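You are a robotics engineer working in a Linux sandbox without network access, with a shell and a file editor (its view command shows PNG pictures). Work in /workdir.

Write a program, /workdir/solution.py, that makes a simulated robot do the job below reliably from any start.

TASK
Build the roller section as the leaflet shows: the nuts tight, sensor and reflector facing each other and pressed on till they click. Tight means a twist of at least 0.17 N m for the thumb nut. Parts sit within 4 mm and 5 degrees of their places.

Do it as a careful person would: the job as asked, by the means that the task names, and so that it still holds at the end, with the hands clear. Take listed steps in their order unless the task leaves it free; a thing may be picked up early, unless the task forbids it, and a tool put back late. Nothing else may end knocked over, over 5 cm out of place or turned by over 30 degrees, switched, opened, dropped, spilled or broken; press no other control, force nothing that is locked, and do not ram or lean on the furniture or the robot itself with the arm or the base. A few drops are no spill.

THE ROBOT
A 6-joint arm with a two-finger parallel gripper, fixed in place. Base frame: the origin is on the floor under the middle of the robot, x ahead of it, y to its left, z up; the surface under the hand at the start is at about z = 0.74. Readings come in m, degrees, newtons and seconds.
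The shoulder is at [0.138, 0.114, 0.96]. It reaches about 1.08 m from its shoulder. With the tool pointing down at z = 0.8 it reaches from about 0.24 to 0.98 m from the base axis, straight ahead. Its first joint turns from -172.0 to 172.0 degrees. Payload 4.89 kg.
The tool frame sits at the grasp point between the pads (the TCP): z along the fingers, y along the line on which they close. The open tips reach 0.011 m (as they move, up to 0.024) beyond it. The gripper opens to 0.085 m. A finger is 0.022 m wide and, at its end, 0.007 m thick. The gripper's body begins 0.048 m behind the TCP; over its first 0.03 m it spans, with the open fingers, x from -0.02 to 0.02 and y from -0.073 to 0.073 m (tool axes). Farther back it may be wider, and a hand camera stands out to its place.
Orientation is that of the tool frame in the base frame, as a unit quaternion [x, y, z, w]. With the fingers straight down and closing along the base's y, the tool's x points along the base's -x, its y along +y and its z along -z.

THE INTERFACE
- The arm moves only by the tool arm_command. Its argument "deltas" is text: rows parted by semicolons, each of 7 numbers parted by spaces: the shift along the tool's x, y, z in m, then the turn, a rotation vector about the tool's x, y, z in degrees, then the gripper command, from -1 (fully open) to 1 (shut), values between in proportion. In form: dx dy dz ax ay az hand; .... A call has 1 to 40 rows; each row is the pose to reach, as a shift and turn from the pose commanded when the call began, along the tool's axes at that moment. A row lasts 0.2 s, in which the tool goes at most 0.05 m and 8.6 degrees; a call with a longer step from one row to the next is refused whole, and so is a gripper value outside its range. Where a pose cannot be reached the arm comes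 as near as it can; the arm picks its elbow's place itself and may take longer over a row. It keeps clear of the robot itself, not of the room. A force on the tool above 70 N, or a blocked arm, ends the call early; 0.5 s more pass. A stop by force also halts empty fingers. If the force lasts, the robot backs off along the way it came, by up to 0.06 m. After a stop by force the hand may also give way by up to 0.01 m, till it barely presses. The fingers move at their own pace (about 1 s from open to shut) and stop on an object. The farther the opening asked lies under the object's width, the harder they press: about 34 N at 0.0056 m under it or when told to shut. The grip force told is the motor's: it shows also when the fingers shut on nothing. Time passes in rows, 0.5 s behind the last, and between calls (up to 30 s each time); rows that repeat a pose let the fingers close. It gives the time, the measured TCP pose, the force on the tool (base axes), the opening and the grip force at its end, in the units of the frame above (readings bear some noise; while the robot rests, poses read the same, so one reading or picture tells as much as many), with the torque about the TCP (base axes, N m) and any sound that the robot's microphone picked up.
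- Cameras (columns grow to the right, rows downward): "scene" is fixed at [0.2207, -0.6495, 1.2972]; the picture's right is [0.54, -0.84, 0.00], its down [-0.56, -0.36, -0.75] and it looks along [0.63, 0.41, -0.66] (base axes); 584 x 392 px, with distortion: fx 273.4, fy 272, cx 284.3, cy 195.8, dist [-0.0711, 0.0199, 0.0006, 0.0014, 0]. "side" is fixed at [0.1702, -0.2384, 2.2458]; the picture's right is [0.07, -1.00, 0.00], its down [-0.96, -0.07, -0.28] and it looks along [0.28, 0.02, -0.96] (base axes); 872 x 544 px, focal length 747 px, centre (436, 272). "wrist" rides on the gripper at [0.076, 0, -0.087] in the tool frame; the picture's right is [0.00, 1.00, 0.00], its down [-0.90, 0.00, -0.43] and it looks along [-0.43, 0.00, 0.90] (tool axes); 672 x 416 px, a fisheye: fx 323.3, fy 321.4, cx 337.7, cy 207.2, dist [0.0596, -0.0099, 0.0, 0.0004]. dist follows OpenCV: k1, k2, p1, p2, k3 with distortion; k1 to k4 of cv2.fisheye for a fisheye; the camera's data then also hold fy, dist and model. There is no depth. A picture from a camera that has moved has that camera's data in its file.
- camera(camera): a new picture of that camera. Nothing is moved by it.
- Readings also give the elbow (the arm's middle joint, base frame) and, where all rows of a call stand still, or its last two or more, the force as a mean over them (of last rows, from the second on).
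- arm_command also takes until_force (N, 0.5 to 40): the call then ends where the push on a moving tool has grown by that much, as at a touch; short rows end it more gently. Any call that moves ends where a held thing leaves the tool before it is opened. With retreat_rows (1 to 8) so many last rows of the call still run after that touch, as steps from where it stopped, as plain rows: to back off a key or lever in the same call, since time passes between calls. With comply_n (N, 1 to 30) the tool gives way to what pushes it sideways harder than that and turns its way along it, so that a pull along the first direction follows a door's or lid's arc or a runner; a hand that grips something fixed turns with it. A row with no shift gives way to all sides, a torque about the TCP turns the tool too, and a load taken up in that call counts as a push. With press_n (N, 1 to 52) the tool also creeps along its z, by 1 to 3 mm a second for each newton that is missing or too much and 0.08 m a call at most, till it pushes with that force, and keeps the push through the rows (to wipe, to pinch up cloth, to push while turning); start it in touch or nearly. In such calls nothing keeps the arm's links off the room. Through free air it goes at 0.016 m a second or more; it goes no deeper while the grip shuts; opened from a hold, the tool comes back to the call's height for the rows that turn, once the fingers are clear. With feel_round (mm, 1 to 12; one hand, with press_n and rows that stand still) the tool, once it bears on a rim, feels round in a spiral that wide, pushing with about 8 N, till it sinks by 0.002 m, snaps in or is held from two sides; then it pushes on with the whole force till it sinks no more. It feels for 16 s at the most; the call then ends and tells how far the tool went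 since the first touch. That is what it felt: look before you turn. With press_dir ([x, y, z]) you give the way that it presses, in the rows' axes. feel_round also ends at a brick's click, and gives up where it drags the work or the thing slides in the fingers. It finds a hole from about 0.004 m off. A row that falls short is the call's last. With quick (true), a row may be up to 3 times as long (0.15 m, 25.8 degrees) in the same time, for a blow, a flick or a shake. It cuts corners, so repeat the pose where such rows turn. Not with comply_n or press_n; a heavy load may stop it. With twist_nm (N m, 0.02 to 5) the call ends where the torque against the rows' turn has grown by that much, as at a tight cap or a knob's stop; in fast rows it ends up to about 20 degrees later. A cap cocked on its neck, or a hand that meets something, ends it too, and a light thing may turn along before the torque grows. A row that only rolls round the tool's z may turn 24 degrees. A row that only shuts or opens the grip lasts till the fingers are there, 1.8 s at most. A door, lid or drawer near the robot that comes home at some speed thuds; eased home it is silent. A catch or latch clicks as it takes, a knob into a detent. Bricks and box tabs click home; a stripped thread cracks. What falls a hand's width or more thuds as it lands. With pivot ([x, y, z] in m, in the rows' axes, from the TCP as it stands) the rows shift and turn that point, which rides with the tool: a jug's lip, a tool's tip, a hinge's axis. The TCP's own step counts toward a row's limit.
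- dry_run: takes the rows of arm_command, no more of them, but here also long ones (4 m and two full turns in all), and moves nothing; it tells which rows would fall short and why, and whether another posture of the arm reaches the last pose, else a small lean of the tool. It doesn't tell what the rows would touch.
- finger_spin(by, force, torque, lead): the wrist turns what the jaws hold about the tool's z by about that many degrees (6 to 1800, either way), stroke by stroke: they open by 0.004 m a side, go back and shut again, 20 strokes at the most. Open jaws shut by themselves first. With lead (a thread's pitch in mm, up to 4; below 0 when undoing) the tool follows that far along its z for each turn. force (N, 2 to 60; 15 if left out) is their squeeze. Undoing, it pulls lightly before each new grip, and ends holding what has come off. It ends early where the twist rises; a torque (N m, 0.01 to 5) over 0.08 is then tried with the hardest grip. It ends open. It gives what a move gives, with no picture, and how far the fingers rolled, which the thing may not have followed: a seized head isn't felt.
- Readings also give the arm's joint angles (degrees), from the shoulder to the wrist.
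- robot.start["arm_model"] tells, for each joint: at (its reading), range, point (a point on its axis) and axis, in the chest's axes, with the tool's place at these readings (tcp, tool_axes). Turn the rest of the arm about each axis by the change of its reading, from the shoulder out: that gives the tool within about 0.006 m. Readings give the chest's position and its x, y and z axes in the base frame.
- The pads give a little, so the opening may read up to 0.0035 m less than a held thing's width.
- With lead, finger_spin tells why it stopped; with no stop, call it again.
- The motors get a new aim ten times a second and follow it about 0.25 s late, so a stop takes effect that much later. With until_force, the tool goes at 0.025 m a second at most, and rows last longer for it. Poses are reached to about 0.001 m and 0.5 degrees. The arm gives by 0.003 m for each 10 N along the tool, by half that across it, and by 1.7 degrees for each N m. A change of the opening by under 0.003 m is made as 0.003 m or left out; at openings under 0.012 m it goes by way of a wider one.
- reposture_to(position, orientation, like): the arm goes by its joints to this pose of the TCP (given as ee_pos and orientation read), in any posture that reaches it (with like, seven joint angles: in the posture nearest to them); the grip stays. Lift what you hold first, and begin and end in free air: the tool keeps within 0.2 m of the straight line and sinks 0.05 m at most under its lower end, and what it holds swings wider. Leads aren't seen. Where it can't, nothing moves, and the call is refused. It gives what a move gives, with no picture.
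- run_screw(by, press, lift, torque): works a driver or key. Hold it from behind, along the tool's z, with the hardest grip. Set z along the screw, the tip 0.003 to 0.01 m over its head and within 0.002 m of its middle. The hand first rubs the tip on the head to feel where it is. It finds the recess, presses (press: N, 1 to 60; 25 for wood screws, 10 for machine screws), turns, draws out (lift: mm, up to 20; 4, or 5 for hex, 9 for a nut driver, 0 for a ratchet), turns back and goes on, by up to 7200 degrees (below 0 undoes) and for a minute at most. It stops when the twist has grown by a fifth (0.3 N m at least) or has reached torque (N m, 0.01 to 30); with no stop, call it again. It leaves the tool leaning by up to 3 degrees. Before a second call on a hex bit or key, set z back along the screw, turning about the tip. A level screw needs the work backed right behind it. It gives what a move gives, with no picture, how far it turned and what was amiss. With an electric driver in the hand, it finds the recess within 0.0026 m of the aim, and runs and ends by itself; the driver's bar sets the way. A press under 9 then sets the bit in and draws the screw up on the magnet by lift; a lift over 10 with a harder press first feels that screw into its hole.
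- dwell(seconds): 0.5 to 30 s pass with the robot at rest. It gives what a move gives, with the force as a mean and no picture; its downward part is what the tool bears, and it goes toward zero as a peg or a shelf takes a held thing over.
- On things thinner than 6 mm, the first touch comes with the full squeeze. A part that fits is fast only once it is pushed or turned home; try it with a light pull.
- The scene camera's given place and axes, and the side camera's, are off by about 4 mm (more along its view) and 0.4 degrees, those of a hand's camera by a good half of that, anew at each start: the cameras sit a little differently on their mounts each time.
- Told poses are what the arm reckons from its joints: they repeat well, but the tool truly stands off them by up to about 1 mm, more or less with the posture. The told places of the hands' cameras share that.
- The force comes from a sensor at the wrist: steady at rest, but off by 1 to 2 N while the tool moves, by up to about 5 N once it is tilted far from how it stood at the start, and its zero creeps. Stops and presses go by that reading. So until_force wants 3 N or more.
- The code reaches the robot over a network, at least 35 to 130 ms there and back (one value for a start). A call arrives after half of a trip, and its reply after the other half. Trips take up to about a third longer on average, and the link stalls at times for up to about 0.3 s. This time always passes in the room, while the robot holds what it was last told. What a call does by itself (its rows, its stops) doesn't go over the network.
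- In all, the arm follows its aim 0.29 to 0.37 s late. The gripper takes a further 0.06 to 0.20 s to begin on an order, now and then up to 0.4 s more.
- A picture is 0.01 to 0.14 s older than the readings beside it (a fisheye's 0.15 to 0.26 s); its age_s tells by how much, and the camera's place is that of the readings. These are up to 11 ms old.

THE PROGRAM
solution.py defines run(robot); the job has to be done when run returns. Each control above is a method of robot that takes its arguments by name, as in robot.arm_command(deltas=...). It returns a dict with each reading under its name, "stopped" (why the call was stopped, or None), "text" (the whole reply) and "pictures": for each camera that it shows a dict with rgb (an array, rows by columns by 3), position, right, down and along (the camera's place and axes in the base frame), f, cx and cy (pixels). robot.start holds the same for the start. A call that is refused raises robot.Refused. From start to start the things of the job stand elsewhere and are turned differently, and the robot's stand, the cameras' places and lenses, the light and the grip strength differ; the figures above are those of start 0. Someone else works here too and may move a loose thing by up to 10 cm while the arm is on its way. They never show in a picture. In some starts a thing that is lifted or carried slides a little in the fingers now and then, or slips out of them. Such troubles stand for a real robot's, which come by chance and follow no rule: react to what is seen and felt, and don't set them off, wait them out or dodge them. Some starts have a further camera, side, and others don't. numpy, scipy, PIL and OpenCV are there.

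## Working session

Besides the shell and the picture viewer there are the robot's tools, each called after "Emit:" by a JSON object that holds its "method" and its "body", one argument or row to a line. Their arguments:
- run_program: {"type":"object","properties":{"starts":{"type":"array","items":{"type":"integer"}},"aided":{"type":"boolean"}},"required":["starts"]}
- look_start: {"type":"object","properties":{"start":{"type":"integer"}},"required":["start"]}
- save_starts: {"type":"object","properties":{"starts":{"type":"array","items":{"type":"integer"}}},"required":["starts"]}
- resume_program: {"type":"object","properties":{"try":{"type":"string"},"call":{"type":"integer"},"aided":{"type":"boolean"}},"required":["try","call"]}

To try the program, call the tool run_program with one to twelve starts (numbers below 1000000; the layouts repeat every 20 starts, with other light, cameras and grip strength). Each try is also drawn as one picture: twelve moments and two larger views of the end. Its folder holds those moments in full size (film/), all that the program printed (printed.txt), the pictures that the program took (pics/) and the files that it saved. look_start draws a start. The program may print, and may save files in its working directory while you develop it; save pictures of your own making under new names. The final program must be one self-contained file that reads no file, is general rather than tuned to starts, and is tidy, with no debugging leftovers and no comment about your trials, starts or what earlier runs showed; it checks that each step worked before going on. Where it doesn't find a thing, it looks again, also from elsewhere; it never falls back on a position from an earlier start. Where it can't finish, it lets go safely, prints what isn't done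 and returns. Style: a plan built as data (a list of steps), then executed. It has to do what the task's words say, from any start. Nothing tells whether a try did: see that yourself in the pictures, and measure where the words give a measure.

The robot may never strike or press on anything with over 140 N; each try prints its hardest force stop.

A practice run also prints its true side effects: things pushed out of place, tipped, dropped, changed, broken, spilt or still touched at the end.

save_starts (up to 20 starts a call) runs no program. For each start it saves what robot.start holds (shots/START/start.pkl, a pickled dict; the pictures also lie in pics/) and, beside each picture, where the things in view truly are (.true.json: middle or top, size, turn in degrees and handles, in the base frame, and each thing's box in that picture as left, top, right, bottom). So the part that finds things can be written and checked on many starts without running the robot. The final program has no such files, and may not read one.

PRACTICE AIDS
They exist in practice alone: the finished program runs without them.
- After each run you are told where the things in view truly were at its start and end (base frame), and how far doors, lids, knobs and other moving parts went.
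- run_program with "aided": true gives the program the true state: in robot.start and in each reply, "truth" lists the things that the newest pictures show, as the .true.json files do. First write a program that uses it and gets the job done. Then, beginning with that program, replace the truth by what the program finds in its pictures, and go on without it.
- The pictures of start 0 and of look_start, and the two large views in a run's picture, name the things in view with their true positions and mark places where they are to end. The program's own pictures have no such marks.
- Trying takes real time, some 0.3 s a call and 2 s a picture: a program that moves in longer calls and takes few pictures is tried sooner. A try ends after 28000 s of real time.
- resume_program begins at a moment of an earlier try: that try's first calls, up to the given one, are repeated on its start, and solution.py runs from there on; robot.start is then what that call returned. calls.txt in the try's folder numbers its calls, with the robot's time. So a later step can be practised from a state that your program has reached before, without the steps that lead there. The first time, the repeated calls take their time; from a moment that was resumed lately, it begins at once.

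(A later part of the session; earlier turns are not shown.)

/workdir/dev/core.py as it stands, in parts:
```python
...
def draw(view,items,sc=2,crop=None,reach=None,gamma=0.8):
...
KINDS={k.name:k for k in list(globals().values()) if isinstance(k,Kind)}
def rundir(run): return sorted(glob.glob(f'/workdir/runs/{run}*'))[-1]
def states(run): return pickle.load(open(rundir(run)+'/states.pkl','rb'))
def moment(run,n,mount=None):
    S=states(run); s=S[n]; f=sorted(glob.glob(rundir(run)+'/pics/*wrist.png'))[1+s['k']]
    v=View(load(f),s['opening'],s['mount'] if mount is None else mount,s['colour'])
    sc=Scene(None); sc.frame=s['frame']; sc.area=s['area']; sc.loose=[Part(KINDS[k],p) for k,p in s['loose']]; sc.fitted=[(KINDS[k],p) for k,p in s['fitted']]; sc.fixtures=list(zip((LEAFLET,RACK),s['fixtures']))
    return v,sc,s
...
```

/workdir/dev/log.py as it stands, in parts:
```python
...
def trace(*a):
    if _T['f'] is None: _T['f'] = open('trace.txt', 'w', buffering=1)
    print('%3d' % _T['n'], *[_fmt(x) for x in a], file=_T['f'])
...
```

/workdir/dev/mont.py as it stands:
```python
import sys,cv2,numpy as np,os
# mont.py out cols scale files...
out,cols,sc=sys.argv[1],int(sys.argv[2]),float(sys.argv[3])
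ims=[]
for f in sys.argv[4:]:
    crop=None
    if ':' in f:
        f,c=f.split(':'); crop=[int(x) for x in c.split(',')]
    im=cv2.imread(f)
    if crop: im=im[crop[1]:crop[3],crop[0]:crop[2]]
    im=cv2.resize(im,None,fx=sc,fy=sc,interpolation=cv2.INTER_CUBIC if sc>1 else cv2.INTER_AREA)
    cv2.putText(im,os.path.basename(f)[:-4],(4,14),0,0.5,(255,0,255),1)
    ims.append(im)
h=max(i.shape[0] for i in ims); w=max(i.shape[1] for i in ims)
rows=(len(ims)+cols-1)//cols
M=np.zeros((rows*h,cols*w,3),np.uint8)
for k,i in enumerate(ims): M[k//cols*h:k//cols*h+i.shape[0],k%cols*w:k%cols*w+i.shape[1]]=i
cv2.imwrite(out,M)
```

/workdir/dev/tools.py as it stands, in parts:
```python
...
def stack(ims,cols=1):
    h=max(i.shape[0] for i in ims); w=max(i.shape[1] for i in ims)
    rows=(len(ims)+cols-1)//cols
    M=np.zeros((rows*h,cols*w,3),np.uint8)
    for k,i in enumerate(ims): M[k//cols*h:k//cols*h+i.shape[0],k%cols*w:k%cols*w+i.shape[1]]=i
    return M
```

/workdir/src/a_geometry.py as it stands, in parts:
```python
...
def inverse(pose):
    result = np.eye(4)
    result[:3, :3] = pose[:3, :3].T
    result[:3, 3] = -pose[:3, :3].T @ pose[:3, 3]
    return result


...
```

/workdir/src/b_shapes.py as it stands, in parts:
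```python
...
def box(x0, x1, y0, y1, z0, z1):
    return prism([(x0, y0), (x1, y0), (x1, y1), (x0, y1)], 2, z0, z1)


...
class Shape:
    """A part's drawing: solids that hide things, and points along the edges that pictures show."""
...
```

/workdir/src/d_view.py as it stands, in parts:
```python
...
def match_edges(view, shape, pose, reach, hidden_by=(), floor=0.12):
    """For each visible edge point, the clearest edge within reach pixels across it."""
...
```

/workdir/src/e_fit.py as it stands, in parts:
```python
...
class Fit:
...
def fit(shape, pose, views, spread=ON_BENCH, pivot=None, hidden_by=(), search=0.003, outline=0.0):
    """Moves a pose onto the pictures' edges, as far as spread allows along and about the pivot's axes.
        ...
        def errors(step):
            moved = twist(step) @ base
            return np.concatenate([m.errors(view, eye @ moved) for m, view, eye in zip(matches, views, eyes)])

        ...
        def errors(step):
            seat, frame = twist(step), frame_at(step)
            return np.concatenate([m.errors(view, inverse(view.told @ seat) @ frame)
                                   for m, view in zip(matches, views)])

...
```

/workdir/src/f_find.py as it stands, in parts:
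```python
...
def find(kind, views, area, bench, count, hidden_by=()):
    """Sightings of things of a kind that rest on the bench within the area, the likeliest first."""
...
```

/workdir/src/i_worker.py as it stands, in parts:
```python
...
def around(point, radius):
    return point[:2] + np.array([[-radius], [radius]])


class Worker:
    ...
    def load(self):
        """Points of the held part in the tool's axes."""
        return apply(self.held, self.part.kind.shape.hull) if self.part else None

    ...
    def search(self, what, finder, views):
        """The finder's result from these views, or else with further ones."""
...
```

```bash
cd /workdir; cat > dev/tr <<'E'
#!/bin/bash
# tr RUN [from-pattern]
for d in /workdir/runs/$1*; do echo "== $d"; sed -n "/${2:-STEP}/,\$p" $d/trace.txt | cut -c1-${3:-230}; done
E
chmod +x dev/tr; dev/tr 011_start6; dev/tr 011_start8 | head -40; dev/tr 011_start0 | head -24;  dev/tr 011_start3
```

```text
== /workdir/runs/011_start6
 21 STEP sensor
 23 sightings sensor (([0.6376 -0.5611] 0.97 0.67) ([0.6071 -0.5645] 0.5 0.24))
 23 located [0.6416 -0.2052 0.0688]
 23 grip sensor -45 0 0.029 [0.5557 -0.5679 0.7665] False
 27    >  {'until_force': 8} t 78.3 [0.5558, -0.5684, 0.7666] F (-1.5 -1.5 0) T (0.11 -0.19 0.16) o 0.044 ()
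 28 shut 0.03
 31 held [-0.01 -0.72 1.32 -0.27 -4.36 1.46] 0.612 284 0.993
 31 slid [-2.4 -0.69 3.63 -0.22 37.93 1.67] 0.646 261 0.998
 33    >  {'until_force': 4} t 91.5 [0.579, -0.5565, 0.8228] F (0.2 0.1 2.9) T (0.07 -0.11 0.02) o 0.03 (stopped in row 7 (touch))
 33 put down [-0.7165 -0.2246 -0.38]
 37 sightings sensor (([0.5666 -0.5623] 0.96 0.43) ([0.5551 -0.5705] 0.68 0.23))
 37 located [-0.9158 0.1905 -0.1048]
 37 grip sensor 0 0 0.029 [0.567 -0.5621 0.8245] True
 40    >  {'until_force': 8} t 110.1 [0.5671, -0.5624, 0.8243] F (-0.4 0.5 1.6) T (-0.08 -0.05 0.02) o 0.044 ()
 41 shut 0.03
 44 held [-0.42 -0.12 0.65 0.95 7.03 -0.17] 0.543 250 0.971
 44 slid [-3.01 -0.15 1.66 0.53 38.23 -0.02] 0.51 258 0.955
 44 frame [-0.0516 -0.0128 0.0357 -0.5734 0.1551 -0.3945] 0.696 781
 46    >  {'until_force': 5} t 126.3 [0.5519, -0.3101, 0.8376] F (0.2 0 1) T (0.01 0.02 0.04) o 0.03 (stopped in row 10 (touch))
 46 touch [0.28 -0.47 1.89]
 47    >  {'press_n': 10} t 129.6 [0.5522, -0.3101, 0.8375] F (-2.3 -0.2 10.5) T (0.05 0.17 0.06) o 0.03 ()
 47 pressed 10 [0.58 -0.47 1.79] [-1.3 0.64 9.15] 
 48    >  {'press_n': 20} t 132.8 [0.5519, -0.3101, 0.8365] F (-4.8 1.1 19.8) T (0.17 0.16 0.06) o 0.03 (heard: snap)
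 48 pressed 20 [0.2831 -0.4698 0.7914] [-4.09 1.58 18.41] 
 49    >  {'press_n': 30} t 136.1 [0.5519, -0.3101, 0.8365] F (-4.5 4.9 29.3) T (0.19 0.22 0.04) o 0.03 ()
 49 pressed 30 [0.2831 -0.4698 0.7914] [-4.53 4.61 28.41] 
 50    >  {'press_n': 40} t 139.3 [0.5519, -0.3112, 0.8274] F (-8.7 4.5 35.1) T (0.08 0.17 0.03) o 0.03 ()
 50 pressed 40 [0.28 -1.57 -8.31] [-8.06 4.61 34.91] 
 52    >  {'until_force': 5} t 141.6 [0.5519, -0.3112, 0.8274] F (-3.5 -0.5 7.4) T (-0.1 -0.02 0.04) o 0.03 ()
 52 pulled [0.28 -1.57 -8.31] [-3.5 -0.5 7.4]
 55 frame [0.4586 -0.2089 0.063 -0.6248 0.0174 0.6128] 0.697 754
 55 seated [0.07 0.25 -1.02 -2.28 -2.6 -10.81] 0.979 0.638 1.3
 55 STEP reflector
 57 sightings reflector (([0.4216 -0.6317] 1 0.61) ([0.4299 -0.6293] 0.82 0.18))
 57 located [-0.1936 -0.5786 -0.1241]
 57 grip reflector -45 0 0.039 [0.4987 -0.5912 0.7658] False
 62    >  {'until_force': 8} t 162.7 [0.4987, -0.591, 0.7661] F (0 1 2.2) T (0.04 -0.17 0.09) o 0.0544 ()
 63 shut 0.04
 66 held [0.03 0.47 -1.14 -1.79 3.29 0.43] 0.426 306 0.991
 66 slid [-6.96 0.44 6.94 2.1 131.4 -1.86] 0.528 315 0.983
 68    >  {'until_force': 4} t 175.8 [0.4522, -0.6375, 0.8248] F (-2.8 -0.5 -0.1) T (0.06 -0.33 -0.11) o 0.04 (stopped in row 5 (touch))
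 68 put down [-0.05 0.08 1.79]
 72 sightings reflector (([0.4808 -0.6219] 1 0.53))
 72 located [3.26 0.59 -0.16]
 72 grip reflector 0 0 0.039 [0.4803 -0.6222 0.8235] True
 75    >  {'until_force': 8} t 195.0 [0.4806, -0.6225, 0.8228] F (-0.1 0.1 1.2) T (-0.02 -0.01 0.02) o 0.054 ()
 76 shut 0.04
 79 held [-0.74 0.42 1.7 -1.41 2.37 0.56] 0.589 316 0.976
 79 slid [-1.53 0.44 2.59 -1.42 7.88 0.43] 0.608 317 0.974
 79 frame [-0.1773 0.3653 0.3991 -0.9677 0.1244 -0.0193] 0.653 641
 82    >  {'until_force': 5} t 211.4 [0.6009, -0.0663, 0.8477] F (-0.3 0.1 0.3) T (-0.06 -0.08 0.02) o 0.04 (stopped in row 6 (touch))
 82 touch [-0.03 -0.33 11.86]
 83    >  {'press_n': 10} t 214.7 [0.6009, -0.0664, 0.8363] F (0.1 -1.5 8.3) T (0.01 -0.12 0.03) o 0.04 ()
 83 pressed 10 [-0.0319 -0.4335 0.4581] [-0.16 -0.87 5.6] 
 84    >  {'press_n': 20} t 217.9 [0.601, -0.0666, 0.835] F (-2 -0.4 17.9) T (0.03 0.02 0.05) o 0.04 (heard: snap)
 84 pressed 20 [0.0681 -0.6335 -0.8419] [-2.06 -0.58 18.05] 
 85    >  {'press_n': 30} t 221.1 [0.601, -0.0666, 0.835] F (-4.7 0.6 30.1) T (0.07 0.15 0.04) o 0.04 ()
 85 pressed 30 [0.0681 -0.6335 -0.8419] [-4.47 0.54 28.86] 
 86    >  {'press_n': 40} t 224.4 [0.6011, -0.0667, 0.8205] F (-5.5 1.1 32.4) T (0.04 0.16 0.04) o 0.0396 ()
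 86 pressed 40 [0.17 -0.73 -15.34] [-5.26 1.02 32.55] 
 88    >  {'until_force': 5} t 226.6 [0.601, -0.0667, 0.8203] F (1.6 -1.9 3.3) T (-0.06 -0.14 0.03) o 0.0396 ()
 88 pulled [0.07 -0.73 -15.54] [1.6 -1.9 3.3]
 91 frame [-0.4378 -0.0254 0.2317 -0.573 -0.1249 1.015] 0.645 615
 91 seated [-0.14 0.35 -0.86 -2.04 -3.86 4.29] 0.994 0.739 1.36
== /workdir/runs/011_start8
 21 STEP sensor
 23 sightings sensor ()
 23 SETBACK the sensor is no longer where it was
 27 STEP sensor
 29 sightings sensor ()
 29 SETBACK the sensor is no longer where it was
 33 STEP reflector
 35 sightings reflector (([0.6447 -0.5571] 1 0.78) ([0.6498 -0.549] 0.49 0.17))
 35 located [0.1516 -0.0219 -0.1303]
 37 sightings reflector (([0.6444 -0.5565] 1 0.74) ([0.688 -0.5342] 0.61 0.11))
 37 located [-0.2597 0.5151 -0.0057]
 37 grip reflector 0 0 0.039 [0.7073 -0.5265 0.7646] False
 40    >  {'until_force': 8} t 90.9 [0.7074, -0.5267, 0.7644] F (0.5 -0.2 0.3) T (0.02 0.07 -0.01) o 0.0543 ()
 41 shut 0.04
 44 held [-0.18 0.01 1.08 0.94 -7.12 4.53] 0.734 302 1
 44 slid [-0.4 -0.02 2.1 -0.04 8.08 4.88] 0.627 305 1
 46    >  {'until_force': 4} t 100.2 [0.6545, -0.4825, 0.7646] F (0.4 0 0.2) T (-0.03 0.03 0) o 0.04 (stopped in row 7 (touch))
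 46 put down [0.3137 0.2829 -1.305]
 50 sightings reflector (([0.5915 -0.5128] 1 0.71) ([0.6034 -0.5111] 0.44 0.09))
 50 located [-0.0073 -0.0507 -0.1208]
 50 grip reflector -45 0 0.039 [0.6701 -0.4752 0.7658] False
 58    >  {'until_force': 8} t 120.9 [0.6702, -0.4754, 0.7655] F (2.3 2 0.8) T (-0.18 0.17 0.08) o 0.0541 ()
 59 shut 0.04
 62 held [0.24 0.31 0.37 -2.04 2.89 2.76] 0.761 309 0.999
 62 slid [-0.16 0.3 0.68 -2.08 11.19 2.84] 0.767 309 0.999
 64    >  {'until_force': 4} t 134.7 [0.62, -0.478, 0.8257] F (0.2 -2 3) T (-0.05 0.14 0.17) o 0.04 (stopped in row 7 (touch))
 64 put down [0.097 -0.0091 -0.0907]
 68 sightings reflector (([0.6321 -0.4632] 1 0.68))
 68 located [-0.4162 -0.6998 -0.0795]
 68 grip reflector 0 0 0.039 [0.6318 -0.4636 0.8235] True
 71    >  {'until_force': 8} t 148.9 [0.6318, -0.4638, 0.8239] F (0.3 0.4 0.2) T (-0.06 0.01 0.02) o 0.0541 ()
 72 shut 0.04
 75 held [-1.35 0.52 1.12 -1.39 8.71 0.43] 0.654 296 0.981
 75 slid [-2.91 0.5 2.68 -1.27 21.51 0.28] 0.704 299 0.98
 75 frame [0.4438 -0.0953 0.108 -0.5574 -0.287 0.3801] 0.79 775
 78    >  {'until_force': 5} t 165.1 [0.5825, -0.2229, 0.8373] F (0.4 -0.1 0.7) T (-0.01 0.01 0.01) o 0.04 (stopped in row 10 (touch))
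 78 touch [0.49 -0.31 1.88]
 79    >  {'press_n': 10} t 168.2 [0.5828, -0.223, 0.8371] F (-0.8 1.2 9.7) T (0.05 0.09 0) o 0.04 ()
 79 pressed 10 [0.79 -0.41 1.68] [-0.84 0.87 8.98] 
== /workdir/runs/011_start0
 21 STEP sensor
 23 sightings sensor (([0.8098 -0.6505] 0.99 0.65) ([0.8457 -0.5929] 0.35 0.15))
 23 located [0.1439 0.1446 -0.1876]
 23 grip sensor 0 -28 0.029 [0.8361 -0.5845 0.7765] False
 26    >  {'until_force': 8} t 72.8 [0.8361, -0.5845, 0.7762] F (1.7 1 1.1) T (-0.09 0.3 -0.12) o 0.0439 ()
 27    >  {} t 74.8 [0.8365, -0.5843, 0.7863] F (1.7 0.6 3) T (-0.05 0.29 -0.11) o 0 (stopped in row 1: the held thing left the tool; the commanded pose is now the measured one)
 27 SETBACK the part slipped out of the fingers
 32 STEP sensor
 34 sightings sensor (([0.8142 -0.6536] 0.99 0.64) ([0.8601 -0.5935] 0.36 0.19))
 34 located [7.79 -5.38 -0.05]
 34 grip sensor 0 -28 0.029 [0.8463 -0.5903 0.7765] False
 37    >  {'until_force': 8} t 90.6 [0.8459, -0.5901, 0.7771] F (1.6 1 1.7) T (-0.05 0.3 -0.1) o 0.0449 ()
 38    >  {} t 92.5 [0.8459, -0.5905, 0.7863] F (1.7 1.6 3.8) T (-0.16 0.33 -0.15) o 0 (stopped in row 1: the held thing left the tool; the commanded pose is now the measured one)
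 38 SETBACK the part slipped out of the fingers
 43 STEP reflector
 46 sightings reflector (([0.4998 -0.5351] 0.98 0.81) ([0.497 -0.531] 0.39 0.16))
 46 located [-0.1363 0.4255 0.0284]
 46 grip reflector -53 0 0.039 [0.4339 -0.4727 0.7644] False
 49    >  {'until_force': 8} t 115.2 [0.4335, -0.4725, 0.7644] F (3 0.4 1.6) T (0.12 0.44 -0.27) o 0.0545 ()
 50 shut 0.0401
 53 held [1.18 -0.58 -0.23 2.97 -4.27 -2.84] 0.619 329 0.844
 53 slid [0.37 -0.55 1.79 2.95 4.02 -2.66] 0.737 330 0.84
 55    >  {'until_force': 4} t 128.3 [0.4949, -0.5139, 0.8305] F (-2.2 -4.7 -0.6) T (0.47 -0.07 -0.49) o 0.0401 (stopped in row 6 (touch))
== /workdir/runs/011_start3
 21 STEP sensor
 23 sightings sensor (([0.9628 -0.4704] 0.99 0.66) ([0.9593 -0.4735] 0.34 0.24))
 23 located [0.2086 0.4919 -0.0124]
 25 sightings sensor (([0.9632 -0.4705] 1 0.6) ([0.9029 -0.5126] 0.39 0.25))
 25 located [0.1421 0.2756 -0.2623]
 27 sightings sensor (([0.9626 -0.4707] 0.99 0.65) ([0.9592 -0.4737] 0.34 0.23))
 27 located [-0.3896 -0.4738 0.2661]
 29 sightings sensor (([0.9631 -0.4713] 0.99 0.64) ([0.9609 -0.4737] 0.34 0.24))
 29 located [0.2855 -0.2066 -0.1369]
 29 SETBACK the sensor looks different each time
 33 STEP sensor
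 35 sightings sensor (([0.9626 -0.4707] 0.99 0.64) ([0.9591 -0.4737] 0.33 0.21))
 35 located [-0.2432 0.2061 0.1764]
 37 sightings sensor (([0.9631 -0.4709] 1 0.61) ([0.8996 -0.5116] 0.4 0.23))
 37 located [0.3245 0.0361 -0.2118]
 39 sightings sensor (([0.9628 -0.4705] 0.99 0.64) ([0.9593 -0.4735] 0.34 0.22))
 39 located [-0.0945 0.0825 0.1479]
 41 sightings sensor (([0.9632 -0.4706] 1 0.59) ([0.9518 -0.4772] 0.42 0.11))
 41 located [0.1873 0.2856 -0.2369]
 41 SETBACK the sensor looks different each time
 45 STEP reflector
 47 sightings reflector (([0.849 -0.5825] 0.99 0.74) ([0.8433 -0.5882] 0.37 0.14))
 47 located [-0.3475 0.3002 -0.2018]
 47 grip reflector 0 -15 0.039 [0.7919 -0.6228 0.7726] False
 51    >  {'until_force': 8} t 119.0 [0.7921, -0.6223, 0.7725] F (0.3 -0.9 -0.4) T (0.11 0.04 -0.01) o 0.0544 ()
 52 shut 0
 52 SETBACK the fingers did not shut squarely on the reflector
 57 STEP reflector
 59 sightings reflector (([0.8609 -0.5898] 1 0.73) ([0.8416 -0.6046] 0.42 0.14))
 59 located [16.64 -12.14 0.05]
 59 grip reflector 0 -28 0.039 [0.8034 -0.6321 0.7779] False
 62    >  {'until_force': 8} t 136.8 [0.8036, -0.6317, 0.7779] F (-0.8 -1.2 -0.4) T (0.12 -0.13 0.06) o 0.054 ()
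 63 shut 0
 63 SETBACK the fingers did not shut squarely on the reflector
```

```bash
cd /workdir; export OMP_NUM_THREADS=1; cat > dev/tt.py <<'E'
import pickle,sys,glob
d=sorted(glob.glob(f'/workdir/runs/{sys.argv[1]}*'))[-1]
L=pickle.load(open(d+'/log.pkl','rb')); last={}
for n,name,kw,r in L:
    if name=='camera' and int(sys.argv[3])<=n<=int(sys.argv[4]):
        print(n,[(t['centre'],t['yaw'],t['tilt']) for t in r.get('truth',[]) if sys.argv[2] in t['name']])
E
python3 dev/tt.py 011_start6 reflector 55 91; python3 dev/tt.py 011_start8 sensor 0 30; python3 dev/mont.py v/a.png 3 0.75 runs/011_start6/sk_031_held.jpg:340,200,1000,832 runs/011_start6/sk_044_held.jpg:340,200,1000,832 runs/011_start6/sk_066_held.jpg:340,200,1000,832 runs/011_start6/sk_079_held.jpg:340,200,1000,832 runs/011_start0/sk_053_held.jpg:340,200,1000,832 runs/011_start6/sk_091_seated.jpg:340,200,1000,832
```

```text
55 [([0.462, -0.611, 0.751], 118.0, 96)]
57 [([0.462, -0.611, 0.751], 118.0, 96)]
66 [([0.478, -0.623, 0.816], 119.0, 1)]
72 [([0.481, -0.622, 0.786], 119.0, 0)]
79 [([0.603, -0.067, 0.839], 168.0, 0)]
87 [([0.601, -0.067, 0.798], 169.0, 0)]
91 [([0.601, -0.067, 0.798], 169.0, 0)]
3 [([0.569, -0.433, 0.754], -39.0, 90)]
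5 [([0.569, -0.433, 0.754], -39.0, 90)]
7 [([0.569, -0.433, 0.754], -39.0, 90)]
9 [([0.569, -0.433, 0.754], -39.0, 90)]
11 [([0.569, -0.433, 0.754], -39.0, 90)]
13 [([0.569, -0.433, 0.754], -39.0, 90)]
15 [([0.569, -0.433, 0.754], -39.0, 90)]
17 [([0.569, -0.433, 0.754], -39.0, 90)]
19 [([0.569, -0.433, 0.754], -39.0, 90)]
21 [([0.569, -0.433, 0.754], -39.0, 90)]
23 [([0.505, -0.478, 0.754], -36.0, 90)]
24 [([0.505, -0.478, 0.754], -36.0, 90)]
27 [([0.505, -0.478, 0.754], -36.0, 90)]
29 [([0.505, -0.478, 0.754], -36.0, 90)]
30 [([0.505, -0.478, 0.754], -36.0, 90)]
```

View /workdir/v/a.png

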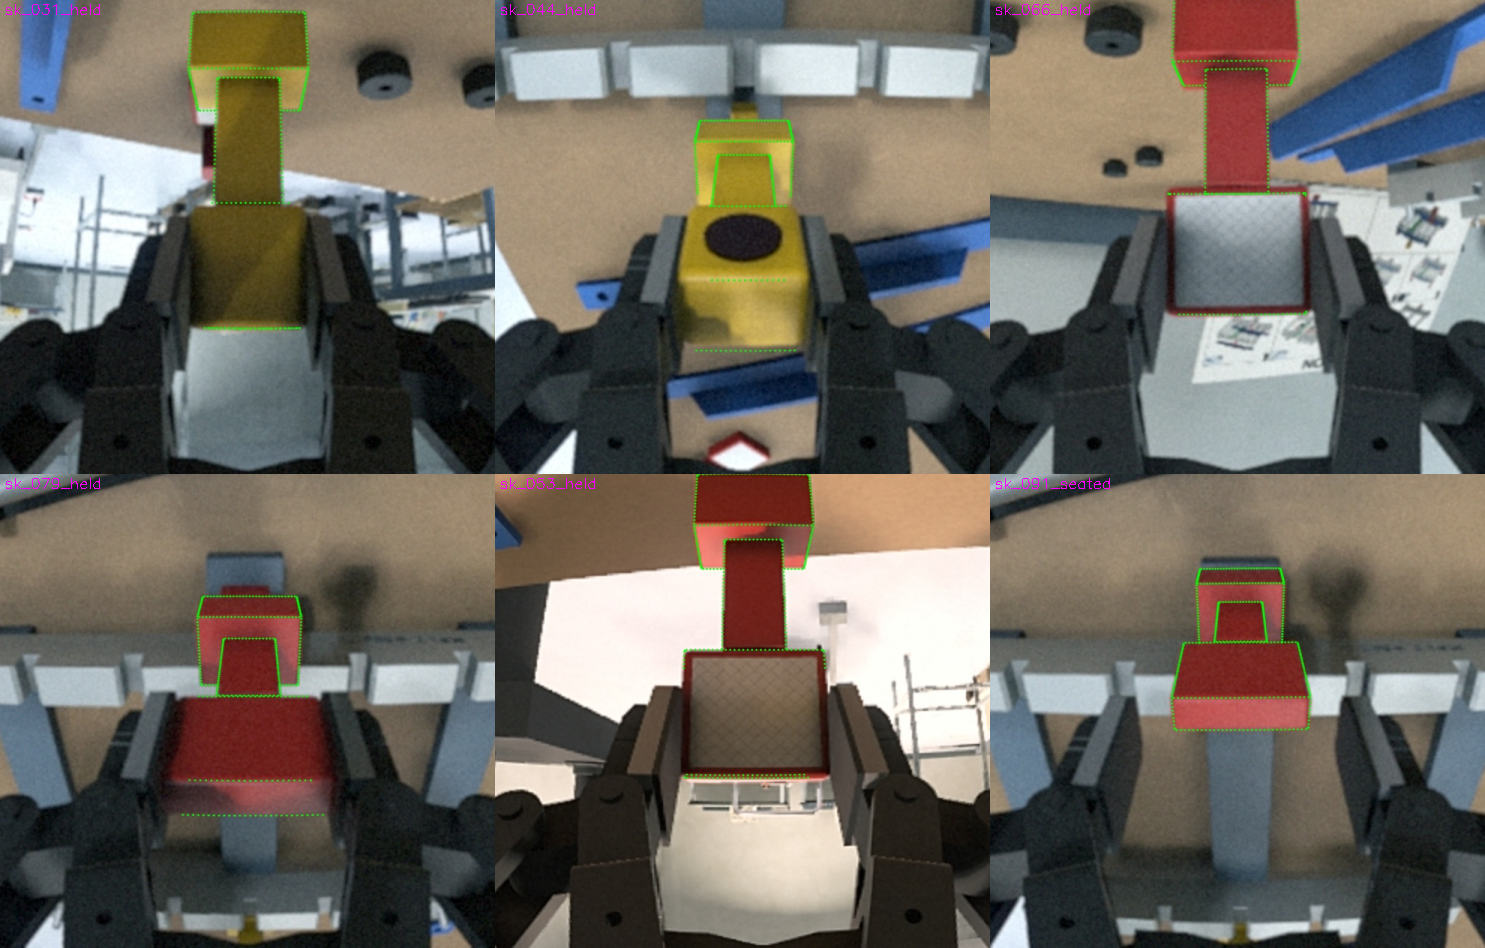

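```bash
cd /workdir/dev; export OMP_NUM_THREADS=1; cat > t_model.py <<'E'
from core import *
import re
name=sys.argv[1]; K=KINDS[name]; data=[]
for run in ('011_start0','011_start3','011_start6','011_start8'):
    S=states(run); tr=open(rundir(run)+'/trace.txt').read()
    for n,s in S.items():
        if n<22: continue
        v,sc,s=moment(run,n)
        if s['part']==name and re.search(r'(?m)^ *%d held'%n,tr):
            data.append([v,s['tool']@s['held'],(0.002,0.001,0.002,0.005,0.01,0.005),s['tool']])
        elif re.search(r'(?m)^ *%d sightings %s \(\('%(n,name),tr):
            p=[p for p in sc.loose if p.kind is K][0]; f=find(K,[v],around(p.middle,.03),.74,1)
            if f: data.append([v,f[0].pose,(0.002,0.002,0.0005,0.01,0.01,0.02),None])
if name=='sensor': data=data[:5]+data[-7:]
print(len(data))
if name=='reflector':
    P=dict(fx=17.8,fy=13.7,fz=19.8,nx=9,ny=5.5,h0=56.6,h1=91.4,hx=19.6,y0=-5.2,y1=5.0,px=17.2,p0=58.6,p1=89.4,py=6.2)
    def mk(p): return Shape([box(-p['fx'],p['fx'],-p['fy'],p['fy'],0,p['fz']),box(-p['nx'],p['nx'],-p['ny'],p['ny'],p['fz'],p['h0']),box(-p['hx'],p['hx'],p['y0'],p['y1'],p['h0'],p['h1']),box(-p['px'],p['px'],p['y1'],max(p['py'],p['y1']+.3),p['p0'],p['p1'])],spacing=1.2)
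else:
    P=dict(fx=16.8,fy=13.7,fz=19.9,nx=9,ny=8.5,h0=58.2,h1=89.6,hx=14.5,y0=-11,y1=12,lz=74,lr=10)
    def mk(p): return Shape([box(-p['fx'],p['fx'],-p['fy'],p['fy'],0,p['fz']),box(-p['nx'],p['nx'],-p['ny'],p['ny'],p['fz'],p['h0']),box(-p['hx'],p['hx'],p['y0'],p['y1'],p['h0'],p['h1'])],holes=[(1,(p['lz'],0),p['lr'],p['y0'])],spacing=1.2)
def score(sh):
    t=0
    for v,pose,sp,pv in data:
        m=match_edges(v,sh,pose,3); e=m.errors(v,inverse(v.pose)@pose); t+=(np.minimum(2*m.weights,1)*np.exp(-.5*(e/.9)**2)).mean()
    return t/len(data)
for it in range(4):
    sh=mk(P); sup=[]
    for d in data:
        r=fit(sh,d[1],[d[0]],d[2],d[3],search=0); d[1]=r.pose; sup.append(r.support)
    print(np.round(sup,2),np.mean(sup))
    for k in P:
        c=[P[k]+x for x in ((-1,-.5,0,.5,1) if it<2 else (-.4,-.2,0,.2,.4))]; P[k]=round(max(c,key=lambda x:score(mk({**P,k:x}))-1e-4*abs(x-P[k])),2)
    print(P)
cv2.imwrite(f'/workdir/v/{name}.png',stack([draw(d[0],[(mk(P),d[1])],sc=2,crop=90) for d in data[:12]],4))
E
(python3 t_model.py sensor > /tmp/s.txt 2>&1 &  python3 t_model.py reflector; wait; cat /tmp/s.txt)
```

```text
17
[0.74 0.5  0.72 0.67 0.76 0.75 0.63 0.46 0.65 0.56 0.78 0.72 0.71 0.75 0.73 0.76 0.66] 0.6797163342551222
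{'fx': 17.8, 'fy': 13.7, 'fz': 19.3, 'nx': 9, 'ny': 5.0, 'h0': 56.6, 'h1': 91.4, 'hx': 19.6, 'y0': -5.2, 'y1': 5.0, 'px': 17.2, 'p0': 58.6, 'p1': 89.4, 'py': 6.2}
[0.77 0.61 0.72 0.73 0.79 0.79 0.66 0.5  0.68 0.62 0.78 0.75 0.73 0.76 0.75 0.77 0.69] 0.7110671963337315
{'fx': 17.8, 'fy': 13.7, 'fz': 19.3, 'nx': 9, 'ny': 5.0, 'h0': 56.6, 'h1': 91.4, 'hx': 19.6, 'y0': -5.2, 'y1': 5.0, 'px': 17.2, 'p0': 58.6, 'p1': 89.4, 'py': 6.2}
[0.77 0.63 0.72 0.73 0.79 0.79 0.67 0.51 0.69 0.62 0.78 0.75 0.74 0.77 0.75 0.77 0.69] 0.715919252235398
{'fx': 17.8, 'fy': 13.7, 'fz': 19.3, 'nx': 8.8, 'ny': 5.0, 'h0': 56.4, 'h1': 91.4, 'hx': 19.6, 'y0': -5.2, 'y1': 5.0, 'px': 17.2, 'p0': 58.6, 'p1': 89.4, 'py': 6.2}
[0.77 0.66 0.74 0.71 0.79 0.78 0.66 0.51 0.72 0.66 0.78 0.77 0.69 0.78 0.74 0.77 0.73] 0.7205489177624199
{'fx': 17.8, 'fy': 13.7, 'fz': 19.3, 'nx': 8.8, 'ny': 5.0, 'h0': 56.4, 'h1': 91.4, 'hx': 19.6, 'y0': -5.4, 'y1': 5.0, 'px': 17.2, 'p0': 58.6, 'p1': 89.4, 'py': 6.2}
12
[0.7  0.72 0.67 0.65 0.68 0.63 0.67 0.63 0.7  0.61 0.55 0.64] 0.6553384785562162
{'fx': 16.8, 'fy': 13.7, 'fz': 19.9, 'nx': 9, 'ny': 8.5, 'h0': 58.7, 'h1': 89.6, 'hx': 14.5, 'y0': -11, 'y1': 11.5, 'lz': 74, 'lr': 10}
[0.72 0.74 0.71 0.71 0.7  0.69 0.69 0.71 0.72 0.65 0.58 0.65] 0.6879469892857842
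{'fx': 16.8, 'fy': 13.7, 'fz': 19.9, 'nx': 9, 'ny': 8.5, 'h0': 58.7, 'h1': 89.6, 'hx': 14.5, 'y0': -11, 'y1': 11.5, 'lz': 74, 'lr': 10}
[0.73 0.75 0.72 0.7  0.7  0.7  0.69 0.71 0.72 0.65 0.58 0.65] 0.6901580567469624
{'fx': 16.8, 'fy': 13.5, 'fz': 19.7, 'nx': 9, 'ny': 8.5, 'h0': 58.7, 'h1': 89.6, 'hx': 14.5, 'y0': -11, 'y1': 11.5, 'lz': 74, 'lr': 10}
[0.71 0.73 0.73 0.72 0.71 0.7  0.69 0.72 0.73 0.66 0.58 0.65] 0.6937507177055818
{'fx': 16.8, 'fy': 13.5, 'fz': 19.7, 'nx': 9, 'ny': 8.5, 'h0': 58.7, 'h1': 89.6, 'hx': 14.5, 'y0': -11, 'y1': 11.5, 'lz': 74, 'lr': 10}
```

```bash
cd /workdir; python3 dev/mont.py v/a.png 1 0.9 v/sensor.png v/reflector.png:0,0,1440,720
```

```text
(no output)
```

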